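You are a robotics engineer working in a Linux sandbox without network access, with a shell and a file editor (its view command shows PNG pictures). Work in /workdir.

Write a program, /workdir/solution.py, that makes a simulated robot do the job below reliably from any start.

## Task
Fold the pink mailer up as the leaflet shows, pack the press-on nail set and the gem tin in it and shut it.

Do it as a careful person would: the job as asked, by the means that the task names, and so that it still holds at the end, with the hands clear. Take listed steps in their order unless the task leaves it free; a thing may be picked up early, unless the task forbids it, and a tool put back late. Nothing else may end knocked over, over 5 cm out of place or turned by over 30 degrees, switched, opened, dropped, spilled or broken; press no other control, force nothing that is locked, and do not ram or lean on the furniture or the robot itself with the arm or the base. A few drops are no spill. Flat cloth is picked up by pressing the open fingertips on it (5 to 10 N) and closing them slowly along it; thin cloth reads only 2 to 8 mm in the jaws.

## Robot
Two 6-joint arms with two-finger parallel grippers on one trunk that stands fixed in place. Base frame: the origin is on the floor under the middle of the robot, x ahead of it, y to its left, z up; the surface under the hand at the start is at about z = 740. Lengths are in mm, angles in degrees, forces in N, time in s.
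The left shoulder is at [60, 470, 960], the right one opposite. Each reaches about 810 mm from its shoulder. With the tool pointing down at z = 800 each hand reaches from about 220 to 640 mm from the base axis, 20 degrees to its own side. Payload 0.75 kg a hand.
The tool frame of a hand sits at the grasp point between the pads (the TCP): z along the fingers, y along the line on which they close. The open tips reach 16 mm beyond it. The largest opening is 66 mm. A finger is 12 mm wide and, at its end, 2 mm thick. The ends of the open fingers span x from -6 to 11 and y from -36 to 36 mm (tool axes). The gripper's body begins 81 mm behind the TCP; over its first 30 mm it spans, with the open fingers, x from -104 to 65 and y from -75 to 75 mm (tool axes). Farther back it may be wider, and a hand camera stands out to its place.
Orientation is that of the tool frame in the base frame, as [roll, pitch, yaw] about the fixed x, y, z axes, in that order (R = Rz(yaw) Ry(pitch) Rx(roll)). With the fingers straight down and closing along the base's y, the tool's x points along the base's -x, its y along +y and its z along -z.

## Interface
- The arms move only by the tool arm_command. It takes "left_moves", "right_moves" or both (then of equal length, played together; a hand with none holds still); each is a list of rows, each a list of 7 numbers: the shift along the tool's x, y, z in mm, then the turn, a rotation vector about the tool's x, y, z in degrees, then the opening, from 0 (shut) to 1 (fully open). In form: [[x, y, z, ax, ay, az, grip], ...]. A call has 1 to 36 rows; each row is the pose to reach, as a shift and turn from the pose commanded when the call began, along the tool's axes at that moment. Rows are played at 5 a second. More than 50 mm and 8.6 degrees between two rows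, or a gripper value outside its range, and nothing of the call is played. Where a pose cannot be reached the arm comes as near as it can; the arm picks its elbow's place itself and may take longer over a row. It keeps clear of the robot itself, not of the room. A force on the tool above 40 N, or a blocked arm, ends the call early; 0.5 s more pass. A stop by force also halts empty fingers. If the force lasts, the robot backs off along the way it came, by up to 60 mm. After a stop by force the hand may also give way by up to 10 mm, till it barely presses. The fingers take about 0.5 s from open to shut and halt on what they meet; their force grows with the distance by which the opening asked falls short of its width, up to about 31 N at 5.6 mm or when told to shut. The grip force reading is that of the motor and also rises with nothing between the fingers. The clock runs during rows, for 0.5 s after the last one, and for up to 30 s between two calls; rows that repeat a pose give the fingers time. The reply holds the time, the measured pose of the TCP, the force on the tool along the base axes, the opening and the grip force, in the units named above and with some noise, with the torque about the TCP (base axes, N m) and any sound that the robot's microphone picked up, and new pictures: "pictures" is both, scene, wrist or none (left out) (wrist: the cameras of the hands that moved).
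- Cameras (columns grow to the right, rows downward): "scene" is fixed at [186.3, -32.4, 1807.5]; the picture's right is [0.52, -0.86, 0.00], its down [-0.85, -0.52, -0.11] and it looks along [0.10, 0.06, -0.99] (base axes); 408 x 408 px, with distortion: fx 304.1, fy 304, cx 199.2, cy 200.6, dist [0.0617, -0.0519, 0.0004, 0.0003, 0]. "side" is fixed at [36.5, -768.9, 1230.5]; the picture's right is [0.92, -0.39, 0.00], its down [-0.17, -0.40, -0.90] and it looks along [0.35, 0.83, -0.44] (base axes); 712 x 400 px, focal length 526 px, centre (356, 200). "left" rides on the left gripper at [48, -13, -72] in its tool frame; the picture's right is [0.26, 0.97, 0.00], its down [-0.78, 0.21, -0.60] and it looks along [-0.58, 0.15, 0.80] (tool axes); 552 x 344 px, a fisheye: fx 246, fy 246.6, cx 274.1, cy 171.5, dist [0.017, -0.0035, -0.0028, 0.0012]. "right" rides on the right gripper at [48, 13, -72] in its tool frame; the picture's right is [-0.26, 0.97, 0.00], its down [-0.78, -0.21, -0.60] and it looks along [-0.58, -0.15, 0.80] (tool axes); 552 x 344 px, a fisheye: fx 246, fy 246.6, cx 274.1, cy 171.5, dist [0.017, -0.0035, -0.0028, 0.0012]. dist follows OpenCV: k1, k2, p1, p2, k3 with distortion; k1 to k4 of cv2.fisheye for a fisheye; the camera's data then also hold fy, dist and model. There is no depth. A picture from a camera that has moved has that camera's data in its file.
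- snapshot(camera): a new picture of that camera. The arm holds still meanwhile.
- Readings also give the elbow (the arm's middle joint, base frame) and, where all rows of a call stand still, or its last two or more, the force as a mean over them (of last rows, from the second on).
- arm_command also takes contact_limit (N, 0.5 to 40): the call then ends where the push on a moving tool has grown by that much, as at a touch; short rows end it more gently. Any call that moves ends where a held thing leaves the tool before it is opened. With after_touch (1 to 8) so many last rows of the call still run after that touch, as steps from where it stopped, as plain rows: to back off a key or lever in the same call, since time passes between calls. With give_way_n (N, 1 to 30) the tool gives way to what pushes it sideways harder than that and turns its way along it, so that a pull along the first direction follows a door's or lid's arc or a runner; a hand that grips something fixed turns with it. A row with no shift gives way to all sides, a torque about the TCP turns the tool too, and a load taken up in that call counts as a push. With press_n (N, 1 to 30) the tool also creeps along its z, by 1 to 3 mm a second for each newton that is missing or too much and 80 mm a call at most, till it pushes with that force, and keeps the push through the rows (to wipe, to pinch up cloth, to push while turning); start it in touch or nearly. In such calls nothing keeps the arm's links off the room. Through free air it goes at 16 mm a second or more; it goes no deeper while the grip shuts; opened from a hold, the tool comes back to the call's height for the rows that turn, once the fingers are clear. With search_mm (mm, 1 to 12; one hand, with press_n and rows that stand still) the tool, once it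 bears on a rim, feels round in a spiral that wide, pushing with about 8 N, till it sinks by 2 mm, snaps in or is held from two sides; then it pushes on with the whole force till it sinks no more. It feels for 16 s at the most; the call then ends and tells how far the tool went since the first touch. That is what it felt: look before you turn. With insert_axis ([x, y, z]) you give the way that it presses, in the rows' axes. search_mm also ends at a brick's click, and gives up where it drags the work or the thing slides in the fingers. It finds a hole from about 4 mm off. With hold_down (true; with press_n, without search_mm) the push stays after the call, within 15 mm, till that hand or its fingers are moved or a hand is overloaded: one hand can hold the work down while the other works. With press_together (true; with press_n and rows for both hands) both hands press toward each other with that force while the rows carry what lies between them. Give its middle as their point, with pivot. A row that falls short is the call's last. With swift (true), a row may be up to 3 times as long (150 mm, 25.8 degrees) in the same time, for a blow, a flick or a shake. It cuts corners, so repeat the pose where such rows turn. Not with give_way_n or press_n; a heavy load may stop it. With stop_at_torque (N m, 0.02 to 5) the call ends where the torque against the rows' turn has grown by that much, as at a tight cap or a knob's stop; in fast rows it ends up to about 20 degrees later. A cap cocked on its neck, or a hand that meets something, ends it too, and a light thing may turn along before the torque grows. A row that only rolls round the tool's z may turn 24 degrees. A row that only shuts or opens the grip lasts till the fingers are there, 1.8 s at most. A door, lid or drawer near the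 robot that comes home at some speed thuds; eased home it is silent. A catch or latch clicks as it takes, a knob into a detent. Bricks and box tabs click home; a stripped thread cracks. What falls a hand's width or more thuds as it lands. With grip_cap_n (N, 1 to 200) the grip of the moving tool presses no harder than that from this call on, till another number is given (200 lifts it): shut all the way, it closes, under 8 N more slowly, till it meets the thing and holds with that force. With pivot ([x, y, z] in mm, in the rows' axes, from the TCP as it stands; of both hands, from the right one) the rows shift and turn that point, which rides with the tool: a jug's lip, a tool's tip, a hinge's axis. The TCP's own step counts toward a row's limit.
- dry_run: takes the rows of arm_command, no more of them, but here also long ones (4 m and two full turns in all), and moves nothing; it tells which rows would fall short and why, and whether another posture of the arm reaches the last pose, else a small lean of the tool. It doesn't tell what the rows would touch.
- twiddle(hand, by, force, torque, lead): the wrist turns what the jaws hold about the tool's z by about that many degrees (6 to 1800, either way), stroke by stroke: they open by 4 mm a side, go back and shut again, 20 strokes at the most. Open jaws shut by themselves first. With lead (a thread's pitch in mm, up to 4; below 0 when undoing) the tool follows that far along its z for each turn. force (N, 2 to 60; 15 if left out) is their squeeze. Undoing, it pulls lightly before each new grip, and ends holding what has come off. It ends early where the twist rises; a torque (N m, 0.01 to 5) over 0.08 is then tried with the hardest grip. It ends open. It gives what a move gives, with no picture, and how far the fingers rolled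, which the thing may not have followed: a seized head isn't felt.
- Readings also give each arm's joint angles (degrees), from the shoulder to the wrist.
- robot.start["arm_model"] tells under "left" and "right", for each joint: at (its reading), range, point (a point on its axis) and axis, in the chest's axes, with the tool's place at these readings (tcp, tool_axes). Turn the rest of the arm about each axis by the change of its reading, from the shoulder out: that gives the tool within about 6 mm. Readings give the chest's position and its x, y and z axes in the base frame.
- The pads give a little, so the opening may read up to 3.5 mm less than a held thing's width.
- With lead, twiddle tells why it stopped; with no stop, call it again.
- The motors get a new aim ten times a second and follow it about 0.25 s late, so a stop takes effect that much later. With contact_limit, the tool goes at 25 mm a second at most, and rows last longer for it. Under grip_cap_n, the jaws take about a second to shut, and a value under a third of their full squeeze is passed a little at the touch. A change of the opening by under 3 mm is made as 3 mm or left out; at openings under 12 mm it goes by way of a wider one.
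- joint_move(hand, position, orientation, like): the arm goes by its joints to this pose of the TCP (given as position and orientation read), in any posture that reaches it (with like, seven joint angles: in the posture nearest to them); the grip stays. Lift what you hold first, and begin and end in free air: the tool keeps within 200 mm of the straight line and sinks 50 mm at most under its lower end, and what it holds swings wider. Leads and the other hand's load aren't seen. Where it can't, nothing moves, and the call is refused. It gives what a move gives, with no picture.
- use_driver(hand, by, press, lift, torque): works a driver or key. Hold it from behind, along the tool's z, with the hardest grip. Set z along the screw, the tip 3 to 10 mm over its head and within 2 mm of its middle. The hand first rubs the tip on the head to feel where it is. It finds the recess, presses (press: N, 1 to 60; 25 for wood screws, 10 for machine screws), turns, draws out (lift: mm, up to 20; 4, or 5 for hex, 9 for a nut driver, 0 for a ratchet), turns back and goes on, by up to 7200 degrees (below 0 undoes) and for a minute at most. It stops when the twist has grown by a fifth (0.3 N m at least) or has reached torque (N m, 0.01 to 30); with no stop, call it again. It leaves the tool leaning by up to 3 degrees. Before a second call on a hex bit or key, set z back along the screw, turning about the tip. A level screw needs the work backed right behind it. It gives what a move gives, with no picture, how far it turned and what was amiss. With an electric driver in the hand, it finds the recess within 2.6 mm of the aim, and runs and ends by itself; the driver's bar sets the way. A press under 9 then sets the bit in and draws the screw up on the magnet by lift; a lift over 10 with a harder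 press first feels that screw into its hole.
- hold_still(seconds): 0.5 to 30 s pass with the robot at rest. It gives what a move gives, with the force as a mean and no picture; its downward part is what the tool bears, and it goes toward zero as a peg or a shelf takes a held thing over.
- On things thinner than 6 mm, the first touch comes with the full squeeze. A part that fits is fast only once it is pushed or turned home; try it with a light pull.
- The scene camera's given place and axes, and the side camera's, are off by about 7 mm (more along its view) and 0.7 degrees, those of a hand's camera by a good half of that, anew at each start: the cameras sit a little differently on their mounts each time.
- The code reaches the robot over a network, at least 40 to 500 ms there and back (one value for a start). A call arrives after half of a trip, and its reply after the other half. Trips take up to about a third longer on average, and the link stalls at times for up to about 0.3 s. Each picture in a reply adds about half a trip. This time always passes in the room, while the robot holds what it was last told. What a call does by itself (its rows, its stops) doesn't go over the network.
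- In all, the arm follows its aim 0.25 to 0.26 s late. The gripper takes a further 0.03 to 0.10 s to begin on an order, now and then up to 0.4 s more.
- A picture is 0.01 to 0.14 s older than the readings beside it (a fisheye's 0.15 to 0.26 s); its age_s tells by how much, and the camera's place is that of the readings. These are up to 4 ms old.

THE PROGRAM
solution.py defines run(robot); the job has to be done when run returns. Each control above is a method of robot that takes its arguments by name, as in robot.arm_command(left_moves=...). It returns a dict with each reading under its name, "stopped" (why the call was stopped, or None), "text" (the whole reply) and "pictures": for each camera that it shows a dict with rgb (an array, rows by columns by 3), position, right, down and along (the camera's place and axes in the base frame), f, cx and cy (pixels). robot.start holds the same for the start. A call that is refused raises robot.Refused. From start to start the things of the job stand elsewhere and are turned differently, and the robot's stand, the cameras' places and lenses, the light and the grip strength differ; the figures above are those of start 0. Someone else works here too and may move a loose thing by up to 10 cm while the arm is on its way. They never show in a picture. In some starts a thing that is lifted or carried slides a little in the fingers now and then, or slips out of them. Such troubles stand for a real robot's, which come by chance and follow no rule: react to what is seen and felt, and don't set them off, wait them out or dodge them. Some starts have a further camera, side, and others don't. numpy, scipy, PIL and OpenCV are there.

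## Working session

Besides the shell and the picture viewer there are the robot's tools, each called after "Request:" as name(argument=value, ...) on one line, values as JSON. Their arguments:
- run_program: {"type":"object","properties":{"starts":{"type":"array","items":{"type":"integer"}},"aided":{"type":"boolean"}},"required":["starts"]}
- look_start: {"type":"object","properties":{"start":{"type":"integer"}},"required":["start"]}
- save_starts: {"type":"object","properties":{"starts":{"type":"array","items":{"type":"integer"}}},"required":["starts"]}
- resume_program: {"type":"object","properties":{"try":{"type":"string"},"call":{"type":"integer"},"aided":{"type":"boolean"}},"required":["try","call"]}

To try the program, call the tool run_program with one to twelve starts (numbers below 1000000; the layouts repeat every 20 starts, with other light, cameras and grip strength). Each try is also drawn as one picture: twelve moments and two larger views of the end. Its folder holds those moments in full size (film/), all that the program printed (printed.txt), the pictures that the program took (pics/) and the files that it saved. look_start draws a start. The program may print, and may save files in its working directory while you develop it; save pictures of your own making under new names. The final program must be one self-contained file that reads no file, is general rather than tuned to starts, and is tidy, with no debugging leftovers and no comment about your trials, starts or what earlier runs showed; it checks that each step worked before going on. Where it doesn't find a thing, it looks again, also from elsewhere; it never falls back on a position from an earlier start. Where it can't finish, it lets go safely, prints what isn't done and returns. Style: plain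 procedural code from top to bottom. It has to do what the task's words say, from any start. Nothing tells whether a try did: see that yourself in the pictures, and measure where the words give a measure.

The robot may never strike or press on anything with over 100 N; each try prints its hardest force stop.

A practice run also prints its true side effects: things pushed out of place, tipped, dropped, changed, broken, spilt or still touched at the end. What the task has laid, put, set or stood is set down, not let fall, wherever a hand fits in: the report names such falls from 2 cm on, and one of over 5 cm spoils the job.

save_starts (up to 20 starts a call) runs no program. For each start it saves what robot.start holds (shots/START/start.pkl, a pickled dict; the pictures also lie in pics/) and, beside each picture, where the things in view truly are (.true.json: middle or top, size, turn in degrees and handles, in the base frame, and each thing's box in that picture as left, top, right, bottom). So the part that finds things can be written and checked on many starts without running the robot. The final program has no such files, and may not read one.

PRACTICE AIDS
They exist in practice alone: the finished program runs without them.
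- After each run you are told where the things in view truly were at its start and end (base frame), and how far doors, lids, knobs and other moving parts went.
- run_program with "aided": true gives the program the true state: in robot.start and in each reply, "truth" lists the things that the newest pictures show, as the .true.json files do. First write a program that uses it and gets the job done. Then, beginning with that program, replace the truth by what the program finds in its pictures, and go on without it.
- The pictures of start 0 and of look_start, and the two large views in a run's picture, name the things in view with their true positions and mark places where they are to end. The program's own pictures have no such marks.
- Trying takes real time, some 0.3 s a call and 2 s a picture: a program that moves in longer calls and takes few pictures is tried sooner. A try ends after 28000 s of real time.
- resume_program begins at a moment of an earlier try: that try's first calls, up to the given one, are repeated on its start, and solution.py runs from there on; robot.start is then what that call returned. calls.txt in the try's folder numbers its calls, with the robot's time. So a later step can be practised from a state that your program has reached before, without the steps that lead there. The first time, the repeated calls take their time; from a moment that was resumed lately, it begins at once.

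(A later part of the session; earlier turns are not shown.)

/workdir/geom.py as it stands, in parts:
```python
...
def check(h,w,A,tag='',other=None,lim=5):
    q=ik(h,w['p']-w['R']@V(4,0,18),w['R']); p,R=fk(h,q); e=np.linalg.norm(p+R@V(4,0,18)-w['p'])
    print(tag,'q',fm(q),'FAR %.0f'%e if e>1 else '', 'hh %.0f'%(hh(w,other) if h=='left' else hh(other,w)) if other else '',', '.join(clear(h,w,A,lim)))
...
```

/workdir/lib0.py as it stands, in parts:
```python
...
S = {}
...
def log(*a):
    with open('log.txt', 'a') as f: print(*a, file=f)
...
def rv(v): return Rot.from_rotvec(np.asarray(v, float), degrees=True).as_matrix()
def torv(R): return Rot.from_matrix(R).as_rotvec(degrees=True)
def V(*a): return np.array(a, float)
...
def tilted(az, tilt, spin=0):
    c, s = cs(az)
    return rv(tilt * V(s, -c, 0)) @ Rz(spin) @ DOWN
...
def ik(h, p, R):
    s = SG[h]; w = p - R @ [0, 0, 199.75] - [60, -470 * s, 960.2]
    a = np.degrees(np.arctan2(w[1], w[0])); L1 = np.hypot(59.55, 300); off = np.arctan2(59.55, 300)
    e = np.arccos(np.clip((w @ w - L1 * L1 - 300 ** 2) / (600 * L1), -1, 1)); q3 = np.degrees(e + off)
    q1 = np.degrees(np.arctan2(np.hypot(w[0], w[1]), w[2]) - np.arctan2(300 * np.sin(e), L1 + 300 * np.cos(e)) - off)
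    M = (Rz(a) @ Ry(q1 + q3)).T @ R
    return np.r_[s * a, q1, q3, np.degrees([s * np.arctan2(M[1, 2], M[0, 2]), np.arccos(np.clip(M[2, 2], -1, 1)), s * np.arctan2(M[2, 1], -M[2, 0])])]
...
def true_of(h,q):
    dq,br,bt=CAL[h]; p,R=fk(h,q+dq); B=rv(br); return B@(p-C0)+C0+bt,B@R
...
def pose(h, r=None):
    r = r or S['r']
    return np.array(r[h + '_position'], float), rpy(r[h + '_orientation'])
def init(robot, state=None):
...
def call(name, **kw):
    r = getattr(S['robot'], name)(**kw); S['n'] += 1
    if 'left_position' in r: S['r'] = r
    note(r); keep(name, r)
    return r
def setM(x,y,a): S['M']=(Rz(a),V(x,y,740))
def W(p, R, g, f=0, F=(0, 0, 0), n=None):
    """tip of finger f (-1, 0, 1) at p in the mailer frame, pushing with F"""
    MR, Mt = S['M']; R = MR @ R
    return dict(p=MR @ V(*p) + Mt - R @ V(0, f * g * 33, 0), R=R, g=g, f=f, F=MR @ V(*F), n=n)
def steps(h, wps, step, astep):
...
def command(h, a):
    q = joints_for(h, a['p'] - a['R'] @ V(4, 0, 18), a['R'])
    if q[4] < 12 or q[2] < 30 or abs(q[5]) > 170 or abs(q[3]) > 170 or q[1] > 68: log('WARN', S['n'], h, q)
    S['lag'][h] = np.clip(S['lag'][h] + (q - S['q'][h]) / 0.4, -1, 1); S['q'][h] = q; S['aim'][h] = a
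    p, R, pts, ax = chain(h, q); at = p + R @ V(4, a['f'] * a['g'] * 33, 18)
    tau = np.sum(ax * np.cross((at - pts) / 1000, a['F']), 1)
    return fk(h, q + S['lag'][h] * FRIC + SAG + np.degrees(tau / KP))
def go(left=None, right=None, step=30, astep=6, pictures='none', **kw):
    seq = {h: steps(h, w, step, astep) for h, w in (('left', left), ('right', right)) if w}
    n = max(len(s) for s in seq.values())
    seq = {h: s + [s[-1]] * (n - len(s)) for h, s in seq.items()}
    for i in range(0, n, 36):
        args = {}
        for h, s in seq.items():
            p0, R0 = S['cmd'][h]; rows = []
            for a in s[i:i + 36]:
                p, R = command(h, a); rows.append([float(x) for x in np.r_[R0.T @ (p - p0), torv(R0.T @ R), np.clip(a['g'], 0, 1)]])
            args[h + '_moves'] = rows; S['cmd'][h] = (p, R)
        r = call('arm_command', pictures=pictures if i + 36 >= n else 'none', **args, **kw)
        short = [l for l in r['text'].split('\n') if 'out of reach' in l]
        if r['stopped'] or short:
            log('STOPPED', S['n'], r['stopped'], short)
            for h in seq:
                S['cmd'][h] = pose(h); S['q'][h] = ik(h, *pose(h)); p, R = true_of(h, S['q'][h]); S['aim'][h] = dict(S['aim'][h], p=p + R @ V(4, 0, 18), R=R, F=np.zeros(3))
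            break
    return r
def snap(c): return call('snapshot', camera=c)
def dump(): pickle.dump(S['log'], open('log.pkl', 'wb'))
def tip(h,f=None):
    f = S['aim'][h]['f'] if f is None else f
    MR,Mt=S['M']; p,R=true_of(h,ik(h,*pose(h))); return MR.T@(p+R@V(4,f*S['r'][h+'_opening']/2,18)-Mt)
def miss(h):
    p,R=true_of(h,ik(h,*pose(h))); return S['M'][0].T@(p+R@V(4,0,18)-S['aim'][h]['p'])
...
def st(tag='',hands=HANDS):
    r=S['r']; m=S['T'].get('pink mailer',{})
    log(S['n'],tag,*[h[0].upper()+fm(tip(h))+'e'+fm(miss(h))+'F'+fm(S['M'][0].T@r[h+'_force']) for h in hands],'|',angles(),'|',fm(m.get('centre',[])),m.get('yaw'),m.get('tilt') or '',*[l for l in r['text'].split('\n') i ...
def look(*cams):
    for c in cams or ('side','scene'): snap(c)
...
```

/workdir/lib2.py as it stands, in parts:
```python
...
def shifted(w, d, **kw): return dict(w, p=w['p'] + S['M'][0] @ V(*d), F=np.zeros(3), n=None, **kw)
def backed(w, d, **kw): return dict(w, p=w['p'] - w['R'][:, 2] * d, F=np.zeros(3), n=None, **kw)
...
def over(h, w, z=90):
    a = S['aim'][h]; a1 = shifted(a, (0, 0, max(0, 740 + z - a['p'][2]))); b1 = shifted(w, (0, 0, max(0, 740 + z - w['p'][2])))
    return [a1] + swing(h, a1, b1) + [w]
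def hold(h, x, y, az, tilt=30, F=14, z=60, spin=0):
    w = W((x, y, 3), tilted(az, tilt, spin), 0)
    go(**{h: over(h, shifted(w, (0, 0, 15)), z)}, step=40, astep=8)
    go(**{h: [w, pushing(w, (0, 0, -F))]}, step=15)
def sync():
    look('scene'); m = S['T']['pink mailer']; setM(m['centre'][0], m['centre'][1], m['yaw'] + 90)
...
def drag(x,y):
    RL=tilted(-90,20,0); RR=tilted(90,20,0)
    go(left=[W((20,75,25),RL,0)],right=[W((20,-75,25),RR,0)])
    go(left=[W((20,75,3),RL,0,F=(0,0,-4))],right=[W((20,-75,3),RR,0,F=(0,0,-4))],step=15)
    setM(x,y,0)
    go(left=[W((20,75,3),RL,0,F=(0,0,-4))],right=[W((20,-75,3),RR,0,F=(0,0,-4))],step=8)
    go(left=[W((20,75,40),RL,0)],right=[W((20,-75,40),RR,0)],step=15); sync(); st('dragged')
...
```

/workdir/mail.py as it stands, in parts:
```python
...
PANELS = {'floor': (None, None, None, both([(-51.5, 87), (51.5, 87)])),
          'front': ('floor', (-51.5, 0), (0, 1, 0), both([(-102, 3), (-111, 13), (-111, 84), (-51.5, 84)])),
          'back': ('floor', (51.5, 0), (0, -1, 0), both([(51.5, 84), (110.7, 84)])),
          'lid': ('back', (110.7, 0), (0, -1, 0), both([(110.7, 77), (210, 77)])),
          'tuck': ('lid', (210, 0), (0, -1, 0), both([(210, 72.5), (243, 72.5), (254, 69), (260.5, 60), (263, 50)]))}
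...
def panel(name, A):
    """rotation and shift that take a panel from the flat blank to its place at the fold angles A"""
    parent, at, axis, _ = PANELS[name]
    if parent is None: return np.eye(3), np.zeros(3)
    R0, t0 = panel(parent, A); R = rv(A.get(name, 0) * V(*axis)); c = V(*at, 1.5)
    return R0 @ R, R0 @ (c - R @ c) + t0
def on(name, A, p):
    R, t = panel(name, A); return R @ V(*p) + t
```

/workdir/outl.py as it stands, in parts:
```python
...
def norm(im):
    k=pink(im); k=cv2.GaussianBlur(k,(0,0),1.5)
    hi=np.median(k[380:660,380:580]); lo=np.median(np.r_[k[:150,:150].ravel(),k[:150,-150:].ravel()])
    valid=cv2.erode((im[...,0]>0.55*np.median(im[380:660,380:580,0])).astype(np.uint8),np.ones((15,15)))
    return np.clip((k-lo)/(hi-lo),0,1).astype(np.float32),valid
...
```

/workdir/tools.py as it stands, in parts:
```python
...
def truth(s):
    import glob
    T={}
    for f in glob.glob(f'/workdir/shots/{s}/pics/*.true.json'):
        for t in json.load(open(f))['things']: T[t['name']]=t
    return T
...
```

View /workdir/v/a.png

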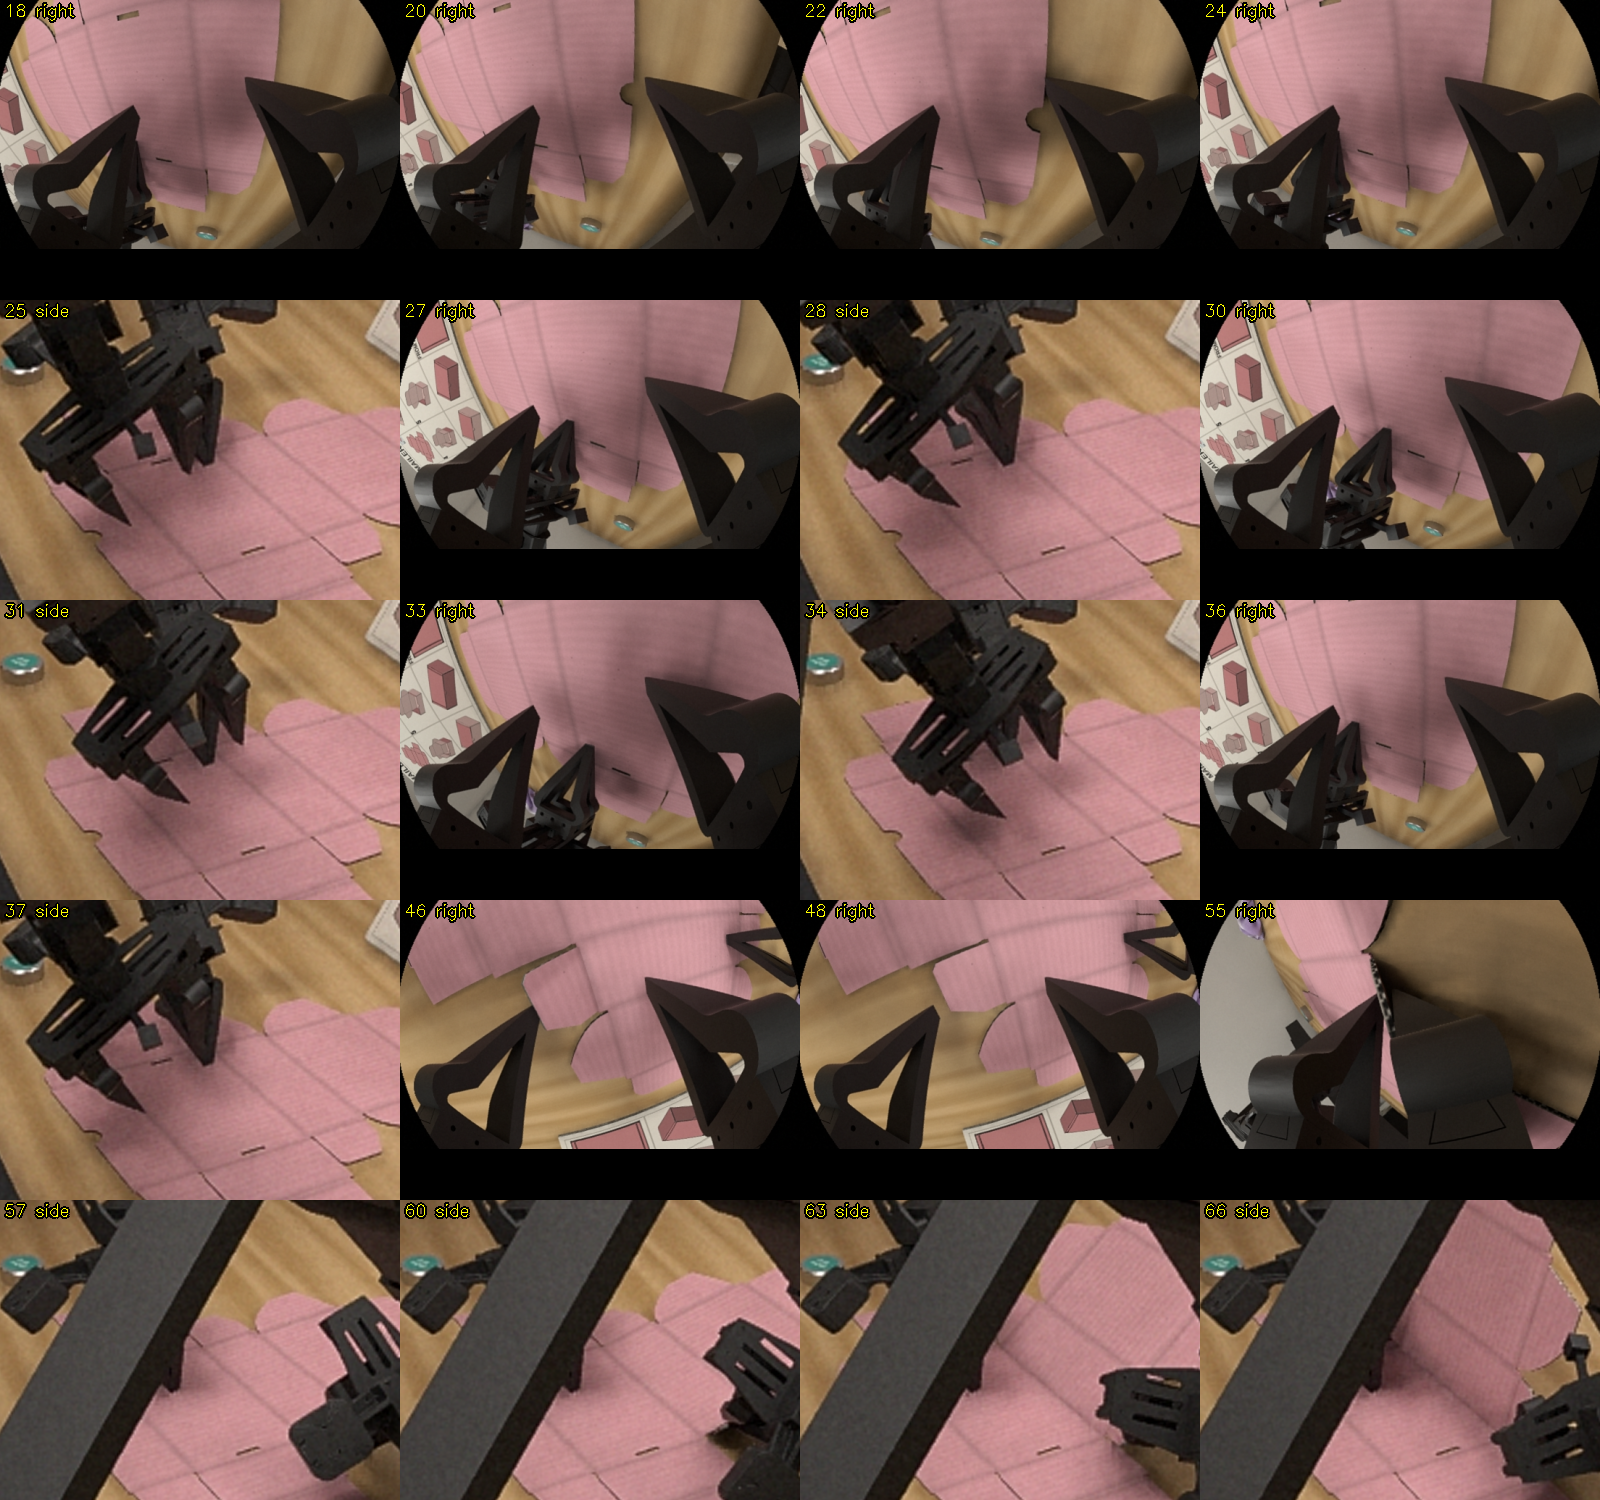

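```bash
cd /workdir; cat >> lib2.py <<'EOF'
def other(h): return 'left' if h == 'right' else 'right'
def lift(h, name, edge, R, f, top, F=9, A={}, z=50, dbg=0, up=0):
    """edge: point on the free edge of a flat flap"""
    _, at, axis, _ = PANELS[name]; out = np.cross(axis, (0, 0, 1)) * -1; o = other(h); H = S['aim'][o]
    def arc(a, r=0, F=0, dn=0):
        Rp, t = panel(name, {**A, name: a}); return W(Rp @ (V(*edge, 1) + out * r) + t, R, 1, f, F=-F * Rp @ out + (up * Rp[:, 2] if a and F else 0) - V(0, 0, dn))
    def both(ws, **kw):
        ws = [dict(w, n=1) for w in steps(h, ws, kw.pop('step'), 6)]
        go(**{h: ws, o: [dict(H, F=H['F'] - 0.7 * w['F'] * V(1, 1, 0), n=1) for w in ws]})
    go(**{h: over(h, shifted(arc(0, 12), (0, 0, 14)), z)}, step=40, astep=8)
    go(**{h: [arc(0, 12, 0, 5), arc(0, 0, 0, 5)]}, step=6)
    if dbg: look(h, 'scene'); st('edge', [h])
    both([arc(0, 0, F, 3)], step=6)
    if dbg: look(h, 'scene'); st('push', [h])
    for part in ((2, 5), (10, 15), range(20, top + 1, 5)) if dbg else ([2, *range(5, top + 1, 5)],):
        both([arc(a, 0, F) for a in part], step=5); look(h, 'scene'); st(str(name) + ' lifted', [h])
    both([arc(top), arc(top - 10, 15)], step=10); look(h, 'scene'); st(str(name) + ' left', [h])
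EOF
cat > e12.py <<'EOF'
def run(robot):
    init(robot); setM(347,48,8.2)
    drag(392,-5); drag(390,0)
    go(right=[W((0,-140,70),tilted(90,15),1)])
    hold('left',35,15,-85,35,F=22); sync(); st('hold')
    R=tilted(5,15,95)
    lift('right','front',(-111,-28),R,1,45,z=70,dbg=1,up=2)
    def fr(a,r=48,n=-2,F=0): return W(on('front',{'front':a},(-51.5-r,-28,n)),tilted(15,np.interp(a,[25,90],[15,30]),105),1,1,F=F*panel('front',{'front':a})[0][:,2])
    go(right=[fr(25,74),fr(8,66),fr(12,54)],step=8); look('right'); st('under',['right'])
    hold('left',35,50,-80,35,F=18,z=30)
    last=12
    for a in (50,90,130,160):
        go(right=[fr(b,np.interp(b,[12,50],[54,48]),F=2.5) for b in np.linspace(last,a,5)[1:]],step=8); look('right','side'); st('to %d'%a,['right']); last=a
        if a in (50,130):
            for i in range(2): call('hold_still',seconds=30); look('right'); st('wait '+str(S['r']['right_force']),['right'])
    go(right=[fr(b) for b in range(150,60,-15)],step=12); look('right','side','scene'); st('back',['right'])
    go(right=[fr(60,75)],step=12)
    go(right=over('right',W((150,-170,70),tilted(80,15),1),100),step=40,astep=8)
    hold('left',170,40,-65,35,z=110); sync(); st('hold')
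    lift('right',('wing',-1),(172,-127.5),tilted(80,15),-1,45,up=1)
    hold('left',-10,25,-50,18,z=110,spin=180); sync(); st('hold')
    R=tilted(90,50)
    go(right=[W((172,-150,20),R,1,-1),W((172,-140,3),R,1,-1),W((172,-100,3),R,1,-1)],step=10); look('right','side'); st('under',['right'])
    for a in (10,20,35):
        go(right=[W(on('back',{'back':a},(172,-100,3)),R,1,-1)],step=8); look('right','side'); st('a%d'%a,['right'])
    go(right=[W(on('back',{'back':10},(172,-100,3)),R,1,-1),W(on('back',{'back':10},(172,-150,3)),R,1,-1)],step=12); look('right','side'); st('out',['right'])
    dump()
EOF
cat lib0.py mail.py lib2.py e12.py > solution.py; python -c "
from geom import *
for n in ('front',('wing',-1),('bear',1)): print(np.cross(PANELS[n][2],(0,0,1))*-1)"
```

```text
[-1  0  0]
[ 0 -1  0]
[0 1 0]
```

Request:
run_program(starts=[18], aided=true)

```text
start 18: the program crashed; ended at 202 s after 63 calls; force stops 0; side effects: order box is still touched; picture: runs/012_start18/film.png
truly, at the start (base frame, mm): pink mailer middle [347.0, 48.0, 741.0], turned -82.0 degrees; press-on nail set middle [299.0, -318.0, 748.0], turned -120.0 degrees; pink mailer inside top [351.0, 49.0, 743.0], turned -82.0 degrees; gem tin middle [313.0, 308.0, 748.0], turned -62.0 degrees; pink mailer right inner wall middle [373.0, -133.0, 741.0], turned to -0.0 degrees (shut 90.0, open 0.0); pink mailer right wall top middle [369.0, -101.0, 741.0], turned to -0.0 degrees (shut 90.0, open 0.0); pink mailer right outer wall middle [364.0, -69.0, 741.0], turned to -0.0 degrees (shut 90.0, open 0.0); pink mailer right front ear middle [284.0, -70.0, 741.0], turned to -0.0 degrees (shut 90.0, open 0.0); pink mailer right back ear middle [441.0, -47.0, 741.0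], turned to 0.0 degrees (shut 90.0, open 0.0); pink mailer left wall top middle [325.0, 197.0, 741.0], turned to -0.0 degrees (shut 90.0, open 0.0); pink mailer left inner wall middle [321.0, 229.0, 741.0], turned to -0.0 degrees (shut 90.0, open 0.0); pink mailer left outer wall middle [330.0, 165.0, 741.0], turned to -0.0 degrees (shut 90.0, open 0.0); pink mailer left back ear middle [410.0, 166.0, 741.0], turned to 0.0 degrees (shut 90.0, open 0.0); pink mailer right lid wing middle [520.0, -26.0, 741.0], turned to 0.0 degrees (shut 90.0, open 0.0); pink mailer left front ear middle [253.0, 143.0, 741.0], turned to -0.0 degrees (shut 90.0, open 0.0); pink mailer left lid wing middle [492.0, 169.0, 741.0], turned to 0.0 degrees (shut 90.0, open 0.0)
truly, at the end (base frame, mm): pink mailer middle [381.0, 2.0, 741.0], turned -87.0 degrees; press-on nail set middle [299.0, -318.0, 748.0], turned -120.0 degrees; pink mailer inside top [385.0, 2.0, 743.0], turned -87.0 degrees; gem tin middle [313.0, 308.0, 748.0], turned -62.0 degrees; pink mailer left back ear middle [456.0, 113.0, 742.0], turned to 0.0 degrees (shut 90.0, open 0.0); pink mailer back wall middle [462.0, 5.0, 741.0], turned to 0.0 degrees (shut 90.0, open 0.0); pink mailer left outer wall middle [376.0, 120.0, 742.0], turned to 0.0 degrees (shut 90.0, open 0.0); pink mailer front wall middle [301.0, -2.0, 742.0], turned to 0.1 degrees (shut 90.0, open 0.0); pink mailer left wall top middle [374.0, 152.0, 742.0], turned to -0.0 degrees (shut 90.0, open 0.0); pink mailer right front ear middle [307.0, -109.0, 742.0], turned to 0.0 degrees (shut 90.0, open 0.0); pink mailer left lid wing middle [537.0, 107.0, 742.0], turned to 0.0 degrees (shut 90.0, open 0.0); pink mailer lid middle [542.0, 9.0, 742.0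], turned to -0.0 degrees (shut 90.0, open 0.0); pink mailer left front ear middle [297.0, 105.0, 742.0], turned to 0.0 degrees (shut 90.0, open 0.0); pink mailer left inner wall middle [373.0, 184.0, 742.0], turned to -0.0 degrees (shut 90.0, open 0.0); pink mailer right outer wall middle [387.0, -116.0, 742.0], turned to 0.0 degrees (shut 90.0, open 0.0); pink mailer right back ear middle [466.0, -102.0, 742.0], turned to 0.0 degrees (shut 90.0, open 0.0)
truly, parts that move: pink mailer right inner wall turns from 90 (shut) to 0 (open) degrees: -0 at the start, -0 to -0 on the way, -0 at the end; pink mailer right wall top turns from 90 (shut) to 0 (open) degrees: -0 at the start, -0 to -0 on the way, -0 at the end; pink mailer right outer wall turns from 90 (shut) to 0 (open) degrees: -0 at the start, -0 to 0.1 on the way, 0 at the end; pink mailer right front ear turns from 90 (shut) to 0 (open) degrees: -0 at the start, -0 to -0 on the way, 0 at the end; pink mailer right back ear turns from 90 (shut) to 0 (open) degrees: 0 at the start, 0 to 0 on the way, 0 at the end; pink mailer left wall top turns from 90 (shut) to 0 (open) degrees: -0 at the start, -0 to -0 on the way, -0 at the end; pink mailer left inner wall turns from 90 (shut) to 0 (open) degrees: -0 at the start, -0 to -0 on the way, -0 at the end; pink mailer left outer wall turns from 90 (shut) to 0 (open) degrees: -0 at the start, -0 to -0 on the way, 0 at the end
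Traceback (most recent call last):
  File "solution.py", line 240, in run
    go(right=over('right',W((150,-170,70),tilted(80,15),1),100),step=40,astep=8)
    ~~^^^^^^^^^^^^^^^^^^^^^^^^^^^^^^^^^^^^^^^^^^^^^^^^^^^^^^^^^^^^^^^^^^^^^^^^^^
  File "solution.py", line 100, in go
    r = call('arm_command', pictures=pictures if i + 36 >= n else 'none', **args, **kw)
  File "solution.py", line 64, in call
    r = getattr(S['robot'], name)(**kw); S['n'] += 1
Refused: row 2 steps farther than a row can; nothing moved
```

```bash
cd /workdir; cat runs/012*/log.txt | cut -c1-170
```

```text
5 dragged L(31 65 35)e(-2 1 -5)F(-0 -1 -6) R(21 -89 34)e(-4 -3 -6)F(1 2 -5) |  | (382 4 741) -87.0 
10 dragged L(29 74 37)e(-1 1 -3)F(-0 -2 -6) R(18 -79 36)e(-4 -2 -4)F(5 4 -5) |  | (384 1 741) -87.0 
14 hold L(35 17 4)e(1 0 1)F(-0 2 26) R(-3 -138 68)e(-2 -0 -2)F(7 5 -4) |  | (385 -1 741) -87.0 
18 edge R(-120 -27 3)e(-9 1 2)F(-12 -15 17) |  | (385 -1 741) -87.0 
21 push R(-110 -27 3)e(1 1 2)F(-12 -6 7) |  | (385 -1 741) -87.0 
24 front lifted R(-110 -27 3)e(1 1 -3)F(-8 3 -7) |  | (385 -1 741) -87.0 
27 front lifted R(-109 -27 13)e(0 1 -3)F(-7 4 -8) | fw=11 | (385 -1 741) -87.0 
30 front lifted R(-75 -41 38)e(19 -13 -5)F(-1 0 -5) |  | (385 -1 741) -87.0 
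33 front left R(-112 -30 42)e(0 -2 -2)F(5 10 -4) |  | (385 -1 741) -87.0 
35 under R(-103 -30 10)e(2 -2 0)F(-6 -9 2) |  | (385 -1 741) -87.0 
40 to 50 R(-78 -31 36)e(7 -3 -0)F(5 10 -5) |  | (380 2 741) -87.0 
42 wait [1.9, 3.7, -2.0] R(-77 -32 39)e(7 -4 3)F(2 4 -2) |  | (381 2 741) -87.0 
44 wait [0.6, 1.1, -1.1] R(-77 -31 41)e(8 -4 5)F(1 1 -1) |  | (381 2 741) -87.0 
47 to 90 R(-47 -33 49)e(7 -5 -1)F(4 9 -4) |  | (381 2 741) -87.0 
50 to 130 R(-19 -32 40)e(5 -4 -1)F(-6 -9 3) |  | (381 2 741) -87.0 
52 wait [-1.8, -1.5, 0.7] R(-16 -32 39)e(7 -4 -1)F(-2 -1 1) |  | (381 2 741) -87.0 
54 wait [-0.9, -1.0, 0.7] R(-16 -32 38)e(7 -4 -2)F(-1 -1 1) |  | (381 2 741) -87.0 
57 to 160 R(-6 -30 19)e(2 -2 -2)F(-6 -9 2) |  | (381 2 741) -87.0 
61 back R(-66 -30 45)e(1 -2 -2)F(-1 -2 -4) |  | (381 2 741) -87.0 
```

```bash
cd /workdir; python - <<'EOF'
s=open('lib0.py').read()
a=s.index('def go(left'); b=s.index('def snap(')
s=s[:a]+'''def go(left=None, right=None, step=30, astep=6, pictures='none', **kw):
    seq = {h: steps(h, w, step, astep) for h, w in (('left', left), ('right', right)) if w}
    n = max(len(s) for s in seq.values()); last = {h: S['cmd'][h] for h in seq}; path = []
    for i in range(n):
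        new = {h: (*command(h, s[min(i, len(s) - 1)]), s[min(i, len(s) - 1)]['g']) for h, s in seq.items()}
        turn = {h: torv(last[h][1].T @ new[h][1]) for h in seq}
        k = int(max(max(np.linalg.norm(new[h][0] - last[h][0]) / 49, np.linalg.norm(turn[h]) / 8.4) for h in seq)) + 1
        for u in np.arange(1, k + 1) / k:
            path.append({h: (last[h][0] + (new[h][0] - last[h][0]) * u, last[h][1] @ rv(turn[h] * u), new[h][2]) for h in seq})
        last = new
    for i in range(0, len(path), 36):
        args = {}
        for h in seq:
            p0, R0 = S['cmd'][h]; part = [row[h] for row in path[i:i + 36]]
            args[h + '_moves'] = [[float(x) for x in np.r_[R0.T @ (p - p0), torv(R0.T @ R), np.clip(g, 0, 1)]] for p, R, g in part]; S['cmd'][h] = part[-1][:2]
        r = call('arm_command', pictures=pictures if i + 36 >= len(path) else 'none', **args, **kw)
        short = [l for l in r['text'].split('\\n') if 'out of reach' in l]
        if r['stopped'] or short:
            log('STOPPED', S['n'], r['stopped'], short)
            for h in seq:
                S['cmd'][h] = pose(h); S['q'][h] = ik(h, *pose(h)); p, R = true_of(h, S['q'][h]); S['aim'][h] = dict(S['aim'][h], p=p + R @ V(4, 0, 18), R=R, F=np.zeros(3))
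            break
    return r
'''+s[b:]
open('lib0.py','w').write(s)
EOF
cat > tail.py <<'EOF'
def run(robot):
    import traceback
    try: main(robot)
    except Exception: log(traceback.format_exc())
    dump()
EOF
cat > mk <<'EOF'
#!/bin/sh
cat lib0.py mail.py lib2.py $1 tail.py > solution.py
EOF
chmod +x mk
cat > p1.py <<'EOF'
from geom import *
exec(open('lib2.py').read())
setM(370,0,0)
hw=W((35,30,3),tilted(-80,30),0)
for a in (0,10,30,60,90,120,155):
    A={'front':a,('fear',-1):np.interp(a,[0,90],[35,22])}
    check('right',W(on('front',A,(-97,-np.interp(a,[0,10,30],[92,88,76]),np.interp(a,[0,10,30,90,150],[4,1,-8,-7,-6]))),tilted(90,55),1,-1),A,'a%d'%a,hw); check('left',hw,A,'   ')
hw=W((0,25,3),tilted(-50,18,180),0)
for a in (0,10,30,45,55,65):
    A={'front':85,'back':a,('bear',-1):35,('fear',-1):22}
    check('right',W(on('back',A,(95,-np.interp(a,[0,10,30],[92,88,76]),np.interp(a,[0,10,30,90,150],[4,1,-8,-7,-6]))),tilted(90,55),1,-1),A,'a%d'%a,hw); check('left',hw,A,'   ')
hw=W((-10,142,3),tilted(-90,40),0)
for a in (20,45,70,90,120,150):
    A={'front':85,'back':a,('bear',-1):22,('fear',-1):22}
    check('right',W(on('tuck',A,(225,-58,-12)),tilted(np.interp(a,[20,150],[85,105]),68,90),0),A,'a%d'%a,hw); check('left',hw,A,'   ')
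EOF
python p1.py | sed -E 's/(tip|fin).1.(outerL|topL|floor) [0-9],* *//g'; python - <<'EOF'
from tools import *
for s in range(20):
    T=truth(s); print(s,[ (k,v.get('centre'),v.get('size'),v.get('yaw')) for k,v in T.items() if 'mailer' not in k and 'gem' not in k and 'nail' not in k])
EOF
```

```text
a0 q (45 33 129 123 43 -71)  hh 117 tip-1/fearR 0, fin-1/fearR 0
    q (45 43 90 39 27 13)   
a10 q (46 32 128 122 42 -69)  hh 114 tip-1/front 4, tip-1/fearR 0, fin-1/fearR 0
    q (45 43 90 39 27 13)   
a30 q (47 31 126 121 41 -67)  hh 102 tip-1/front 0, tip-1/fearR 2, fin-1/front 2, fin-1/fearR 0
    q (45 43 90 39 27 13)   
a60 q (45 28 125 114 39 -60)  hh 94 tip-1/front 0, tip-1/fearR 1, fin-1/front 2, fin-1/fearR 0
    q (45 43 90 39 27 13)   
a90 q (43 28 121 107 39 -54)  hh 77 tip-1/front 0, tip-1/fearR 0, fin-1/front 2, fin-1/fearR 0
    q (45 43 90 39 27 13)   
a120 q (40 30 117 102 40 -50)  hh 59 tip-1/front 0, tip-1/fearR 0, fin-1/front 2, fin-1/fearR 0
    q (45 43 90 39 27 13)   
a155 q (38 35 113 100 41 -50)  hh 54 tip-1/front 1, tip-1/fearR 2, fin-1/fearR 3
    q (45 43 90 39 27 13)   
a0 q (28 48 90 82 47 -36)  hh 95 tip-1/bearR 0, fin-1/bearR 0
    q (56 42 88 -4 32 -121)   
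a10 q (29 47 90 82 47 -35)  hh 93 tip-1/back 4, tip-1/bearR 0, fin-1/bearR 0
    q (56 42 88 -4 32 -121)   
a30 q (30 47 88 81 46 -32)  hh 87 tip-1/back 0, tip-1/bearR 2, fin-1/back 2, fin-1/bearR 0, fin-1/wingR 1
    q (56 42 88 -4 32 -121)   
a45 q (30 45 90 81 46 -32)  hh 83 tip-1/back 0, tip-1/bearR 1, fin-1/back 2, fin-1/bearR 0
    q (56 42 88 -4 32 -121)   
a55 q (31 44 91 81 46 -32)  hh 79 tip-1/back 0, tip-1/bearR 1, fin-1/back 2, fin-1/bearR 0
    q (56 42 88 -4 32 -121)   
a65 q (31 42 93 82 45 -32)  hh 73 rail/wingR 0, fin+1/lid 0, fin+1/tuck 5, fin+1/wingR 0, tip-1/back 0, tip-1/bearR 1, fin-1/back 2, fin-1/bearR 0
    q (56 42 88 -4 32 -121)   
a20 q (23 66 56 83 56 -119)  hh 278 tip+1/tuck 0, fin+1/lid 4, fin+1/tuck 0, tip-1/tuck 0, fin-1/tuck 0
    q (32 34 118 84 33 -44)   tip+1/innerL 2, fin+1/innerL 4, 
a45 q (23 53 68 82 59 -115)  hh 250 tip+1/tuck 0, fin+1/tuck 0, tip-1/tuck 3, fin-1/tuck 0
    q (32 34 118 84 33 -44)   tip+1/innerL 2, fin+1/innerL 4, 
a70 q (26 41 83 82 60 -114)  hh 223 tip+1/tuck 1, fin+1/tuck 0
    q (32 34 118 84 33 -44)   tip+1/innerL 2, fin+1/innerL 4, 
a90 q (28 32 95 84 59 -116)  hh 208 fin+1/tuck 3
    q (32 34 118 84 33 -44)   tip+1/innerL 2, fin+1/innerL 4, 
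a120 q (34 26 111 91 58 -123)  hh 200 fin+1/tuck 5
    q (32 34 118 84 33 -44)   tip+1/innerL 2, fin+1/innerL 4, 
a150 q (39 31 121 100 59 -134)  hh 205 
    q (32 34 118 84 33 -44)   tip+1/innerL 2, fin+1/innerL 4, 
0 []
1 []
2 []
3 []
4 []
5 []
6 [('purple towel', [618.0, 564.0, 763.0], None, None)]
7 []
8 []
9 []
10 []
11 []
12 []
13 [('purple towel', [568.0, 564.0, 763.0], None, None)]
14 []
15 []
16 []
17 []
18 []
19 []
```

```bash
cd /workdir; cat >> lib2.py <<'EOF'
def under(wall, a, y=None, g=1):
    k = 1 if wall == 'back' else -1
    Rw, t = panel(wall, {wall: a}); p = V(k * 96, -(y or np.interp(a, [0, 10, 30], [92, 88, 76])), np.interp(a, [0, 10, 30, 90, 150], [3, 1, -8, -7, -6]))
    return W(Rw @ p + t, tilted(90, 55), g, -1, F=Rw[:, 2] * 3 * (a > 0))
def calm(w): return dict(w, F=np.zeros(3))
EOF
cat > e13.py <<'EOF'
def main(robot):
    init(robot); setM(347,48,8.2)
    drag(376,-5); drag(374,0)
    go(right=[W((-50,-160,60),tilted(90,15),1)])
    hold('left',-35,30,-80,25,F=20); sync(); st('hold')
    lift('right',('fear',-1),(-80,-133),tilted(90,15),-1,55,F=8)
    hold('left',25,30,-80,30,F=20,z=25); sync(); st('hold')
    go(right=[shifted(under('front',0,150),(5,0,15)),shifted(under('front',0,140),(5,0,0)),under('front',0)],step=10); look('right','side'); st('under',['right'])
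    last=0
    for a in (10,30,60,90,130,158):
        go(right=[under('front',b) for b in np.linspace(last,a,4)[1:]],step=8); look('right','side'); st('to %d'%a,['right']); last=a
    go(right=[calm(under('front',b)) for b in range(150,60,-15)],step=12); look('right','side','scene'); st('back',['right'])
    go(right=[calm(under('front',70,150))],step=20)
    go(right=over('right',W((78,-170,70),tilted(90,15),1),90),step=40,astep=8)
    sync()
    lift('right',('bear',-1),(80,-133),tilted(90,15),-1,55,F=8)
    hold('left',0,25,-50,18,z=110,spin=180,F=20); sync(); st('hold')
    go(right=[shifted(under('back',0,150),(-5,0,15)),shifted(under('back',0,140),(-5,0,0)),under('back',0)],step=10); look('right','side'); st('under',['right'])
    last=0
    for a in (10,30,58):
        go(right=[under('back',b) for b in np.linspace(last,a,4)[1:]],step=8); look('right','side'); st('to %d'%a,['right']); last=a
    go(right=[calm(under('back',40)),calm(under('back',22)),backed(under('back',22),70)],step=12); look('right','side','scene'); st('out',['right'])
    hold('left',-10,142,-90,40,z=100,F=16); sync(); st('hold')
    def tk(a,y=-58,F=0.8): return W(on('tuck',{'back':a},(225,y,-12)),tilted(np.interp(a,[20,150],[85,105]),68,90),0,F=panel('back',{'back':a})[0][:,2]*F)
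    go(right=over('right',tk(18,-150,0),120),step=40,astep=8)
    go(right=[tk(18,-58,0)],step=15); look('right','side'); st('under',['right'])
    last=18
    for a in (45,70,100,130,150):
        go(right=[tk(b) for b in np.linspace(last,a,4)[1:]],step=15); look('scene','side'); st('to %d'%a,['right']); last=a
    go(right=[tk(b,F=0) for b in range(140,65,-10)]+[tk(70,-150,0)],step=20); look('right','side','scene'); st('back',['right'])
EOF
./mk e13.py
```

```text
(no output)
```

Request:
run_program(starts=[18], aided=true)

```text
start 18: the program ran to its end; ended at 165 s after 110 calls; force stops 0; side effects: order box left side is still touched; picture: runs/013_start18/film.png
truly, at the start (base frame, mm): pink mailer middle [347.0, 48.0, 741.0], turned -82.0 degrees; press-on nail set middle [299.0, -318.0, 748.0], turned -120.0 degrees; pink mailer inside top [351.0, 49.0, 743.0], turned -82.0 degrees; gem tin middle [313.0, 308.0, 748.0], turned -62.0 degrees; pink mailer right inner wall middle [373.0, -133.0, 741.0], turned to -0.0 degrees (shut 90.0, open 0.0); pink mailer right wall top middle [369.0, -101.0, 741.0], turned to -0.0 degrees (shut 90.0, open 0.0); pink mailer right outer wall middle [364.0, -69.0, 741.0], turned to -0.0 degrees (shut 90.0, open 0.0); pink mailer right front ear middle [284.0, -70.0, 741.0], turned to -0.0 degrees (shut 90.0, open 0.0); pink mailer right back ear middle [441.0, -47.0, 741.0], turned to 0.0 degrees (shut 90.0, open 0.0); pink mailer left wall top middle [325.0, 197.0, 741.0], turned to -0.0 degrees (shut 90.0, open 0.0); pink mailer left inner wall middle [321.0, 229.0, 741.0], turned to -0.0 degrees (shut 90.0, open 0.0); pink mailer left outer wall middle [330.0, 165.0, 741.0],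 turned to -0.0 degrees (shut 90.0, open 0.0); pink mailer left back ear middle [410.0, 166.0, 741.0], turned to 0.0 degrees (shut 90.0, open 0.0); pink mailer right lid wing middle [520.0, -26.0, 741.0], turned to 0.0 degrees (shut 90.0, open 0.0); pink mailer left front ear middle [253.0, 143.0, 741.0], turned to -0.0 degrees (shut 90.0, open 0.0); pink mailer left lid wing middle [492.0, 169.0, 741.0], turned to 0.0 degrees (shut 90.0, open 0.0)
truly, at the end (base frame, mm): pink mailer middle [371.0, 21.0, 742.0], turned -84.0 degrees; press-on nail set middle [299.0, -318.0, 748.0], turned -120.0 degrees; pink mailer inside top [375.0, 21.0, 743.0], turned -84.0 degrees; gem tin middle [313.0, 308.0, 748.0], turned -62.0 degrees; pink mailer left wall top middle [355.0, 171.0, 741.0], turned to 0.3 degrees (shut 90.0, open 0.0); pink mailer left outer wall middle [359.0, 138.0, 741.0], turned to -0.0 degrees (shut 90.0, open 0.0); pink mailer left inner wall middle [352.0, 202.0, 742.0], turned to 0.0 degrees (shut 90.0, open 0.0); pink mailer left back ear middle [439.0, 136.0, 742.0], turned to 0.7 degrees (shut 90.0, open 0.0); pink mailer left front ear middle [281.0, 119.0, 742.0], turned to -0.0 degrees (shut 90.0, open 0.0); pink mailer right back ear middle [460.0, -66.0, 761.0], turned to 62.1 degrees (shut 90.0, open 0.0); pink mailer left lid wing middle [520.0, 136.0, 742.0], turned to 0.1 degrees (shut 90.0, open 0.0); pink mailer back wall middle [452.0, 29.0, 741.0], turned to -0.0 degrees (shut 90.0, open 0.0); pink mailer front wall middle [291.0, 12.0, 742.0], turned to 0.2 degrees (shut 90.0, open 0.0); pink mailer right lid wing middle [541.0, -60.0, 742.0], turned to 0.0 degrees (shut 90.0, open 0.0); pink mailer right wall top middle [387.0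, -129.0, 742.0], turned to -0.1 degrees (shut 90.0, open 0.0); pink mailer right inner wall middle [390.0, -161.0, 742.0], turned to -0.0 degrees (shut 90.0, open 0.0)
truly, parts that move: pink mailer right inner wall turns from 90 (shut) to 0 (open) degrees: -0 at the start, -0 to -0 on the way, -0 at the end; pink mailer right wall top turns from 90 (shut) to 0 (open) degrees: -0 at the start, -0.1 to -0 on the way, -0.1 at the end; pink mailer right outer wall turns from 90 (shut) to 0 (open) degrees: -0 at the start, -0 to 1.1 on the way, 0 at the end; pink mailer right front ear turns from 90 (shut) to 0 (open) degrees: -0 at the start, -0 to 103.7 on the way, 56 at the end; pink mailer right back ear turns from 90 (shut) to 0 (open) degrees: 0 at the start, 0 to 114.5 on the way, 62.1 at the end; pink mailer left wall top turns from 90 (shut) to 0 (open) degrees: -0 at the start, -0 to 0.3 on the way, 0.3 at the end; pink mailer left inner wall turns from 90 (shut) to 0 (open) degrees: -0 at the start, -0 to -0 on the way, 0 at the end; pink mailer left outer wall turns from 90 (shut) to 0 (open) degrees: -0 at the start, -0 to 2.5 on the way, -0 at the end
```

```bash
cd /workdir; cat runs/013*/log.txt | cut -c1-170
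```

```text
5 dragged L(30 62 37)e(-1 0 -3)F(2 -2 -6) R(18 -92 35)e(-4 -4 -5)F(1 1 -5) |  | (369 7 741) -87.0 
10 dragged L(22 74 37)e(-2 -0 -3)F(-0 -2 -6) R(18 -78 36)e(-4 -2 -4)F(4 5 -5) |  | (371 1 741) -89.0 
14 hold L(-36 31 4)e(-0 -0 1)F(-2 3 21) R(-51 -158 59)e(-0 1 -1)F(5 5 -4) |  | (372 0 741) -89.0 
20 ('fear', -1) lifted R(-79 -118 37)e(1 -5 -4)F(-2 -7 -2) | rfe=48 | (372 0 741) -89.0 
23 ('fear', -1) left R(-80 -131 45)e(-0 -1 -1)F(5 8 -4) | rfe=22 | (372 0 741) -89.0 
26 hold L(31 26 4)e(3 1 1)F(-4 6 22) R(-77 -137 46)e(-1 -2 0)F(3 6 -4) | rfe=22 | (368 5 741) -89.0 
29 under R(-93 -92 4)e(3 0 1)F(-4 -5 4) | rfe=28 | (368 5 741) -89.0 
32 to 10 R(-93 -90 7)e(3 -1 -1)F(-1 -4 -9) | fw=4 rfe=37 | (368 5 741) -89.0 
35 to 30 R(-91 -87 7)e(4 -10 -9)F(-4 -10 -11) | fw=7 rfe=38 | (368 5 742) -90.0 
38 to 60 R(-88 -87 19)e(-6 -10 -17)F(-8 -9 -14) | fw=13 bw=4 rfe=40 | (369 5 745) -89.0 4
41 to 90 R(-67 -91 27)e(-6 -13 -20)F(-9 -9 -13) | fw=13 bw=9 low=2 rfe=39 | (378 4 750) -85.0 9
44 to 130 R(-35 -88 25)e(-6 -11 -16)F(-16 -14 1) | fw=8 bw=11 low=2 rfe=38 | (390 9 752) -81.0 11
47 to 158 R(-21 -88 10)e(-7 -11 -16)F(-13 -12 2) | fw=5 bw=5 rfe=39 | (393 10 746) -78.0 5
51 back R(-70 -78 42)e(2 -2 -0)F(6 4 -6) | rfe=104 | (383 13 741) -84.0 
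60 ('bear', -1) lifted R(80 -117 37)e(1 -4 -4)F(-9 -12 5) | rfe=56 rbe=52 | (383 13 741) -84.0 
63 ('bear', -1) left R(79 -132 40)e(-0 -2 -6)F(14 10 -5) | rfe=56 rbe=25 | (383 13 741) -84.0 
67 hold L(7 25 4)e(1 3 1)F(-0 2 25) R(86 -135 42)e(-0 -2 -4)F(8 6 -3) | rfe=56 rbe=25 | (376 15 741) -84.0 
70 under R(97 -93 3)e(1 -1 -0)F(-11 -6 4) | rfe=56 rbe=29 | (376 15 741) -84.0 
73 to 10 R(97 -91 3)e(2 -3 -5)F(7 1 -8) | rfe=56 rbe=36 | (376 15 741) -84.0 
76 to 30 R(97 -89 5)e(3 -13 -11)F(1 -6 -8) | bw=4 rfe=56 rbe=38 | (376 15 741) -84.0 
79 to 58 R(78 -75 32)e(-4 1 -3)F(11 4 -6) | rfe=56 rbe=114 | (375 15 741) -84.0 
83 out R(94 -138 49)e(-1 0 -4)F(11 5 -6) | rfe=56 rbe=62 | (375 15 741) -84.0 
87 hold L(-4 134 4)e(2 -1 1)F(-3 0 17) R(98 -145 51)e(-1 -0 -2)F(6 3 -4) | rfe=56 rbe=62 | (371 21 741) -84.0 
WARN 87 right [  17.4   69.5   40.5   71.3   71.6 -111.1]
WARN 87 right [  17.4   75.3   36.3   71.9   71.2 -112.8]
STOPPED 88 None ['right hand out of reach, approached as far as the arm can: row 22 (row 22: joint 2 at its end (1 is at the shoulder); short by 29.0 mm and 0.0 degrees)'
WARN 88 right [  18.6   72.2   37.8   71.7   70.5 -110.6]
WARN 88 right [  19.9   74.    34.8   71.5   69.7 -109.1]
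WARN 88 right [  21.1   76.3   31.    71.1   69.  -107.1]
WARN 88 right [  22.4   79.2   25.8   70.2   68.6 -104.4]
WARN 88 right [ 23.6  84.4  16.1  68.3  69.  -99.2]
WARN 88 right [ 24.8  87.1  11.2  67.4  68.6 -96.6]
WARN 88 right [ 26.   87.5  11.2  67.5  67.4 -96.5]
STOPPED 89 None ['right hand out of reach, approached as far as the arm can: row 1 (row 1: joint 2 at its end (1 is at the shoulder); short by 10.0 mm and 0.0 degrees)']
91 under R(222 -149 67)e(0 0 0)F(8 1 -0) | rfe=56 rbe=62 | (371 21 741) -84.0 
WARN 91 right [  18.9   71.4   39.5   72.2   69.2 -111. ]
WARN 91 right [  20.1   72.4   37.4   71.9   68.7 -109.5]
WARN 91 right [  21.4   73.5   34.9   71.5   68.3 -107.7]
WARN 91 right [  22.6   75.    31.9   71.    67.9 -105.7]
WARN 91 right [  23.8   76.9   28.    70.2   67.8 -103.1]
WARN 91 right [ 24.9  79.6  22.4  69.   67.9 -99.7]
WARN 91 right [ 26.1  85.1  11.2  66.5  69.2 -93.4]
WARN 91 right [ 26.2  77.6  24.2  68.9  67.8 -98.5]
WARN 91 right [  26.3   73.3   30.5   69.7   67.6 -100.2]
WARN 91 right [  26.5   69.4   36.4   70.6   67.5 -101.7]
STOPPED 92 None ['right hand out of reach, approached as far as the arm can: row 2 (row 2: joint 2 at its end (1 is at the shoulder); short by 13.0 mm and 1.0 degrees)']
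94 to 45 R(217 -130 66)e(0 0 0)F(-1 -1 2) | rfe=56 rbe=62 | (371 21 741) -84.0 
WARN 94 right [  20.4   69.    42.9   72.5   68.3 -111.6]
97 to 70 R(120 -55 155)e(-4 3 -5)F(14 5 -5) | rfe=56 rbe=62 | (371 21 742) -84.0 
100 to 100 R(31 -57 172)e(-4 1 -3)F(11 4 -5) | rfe=56 rbe=62 | (371 21 742) -84.0 
103 to 130 R(-53 -57 142)e(-3 1 -1)F(9 4 -5) | rfe=56 rbe=62 | (371 21 742) -84.0 
106 to 150 R(-95 -57 100)e(-3 1 0)F(3 -0 3) | rfe=56 rbe=62 | (371 21 742) -84.0 
110 back R(122 -151 155)e(-2 -1 -5)F(12 4 -5) | rfe=56 rbe=62 | (371 21 742) -84.0 
```

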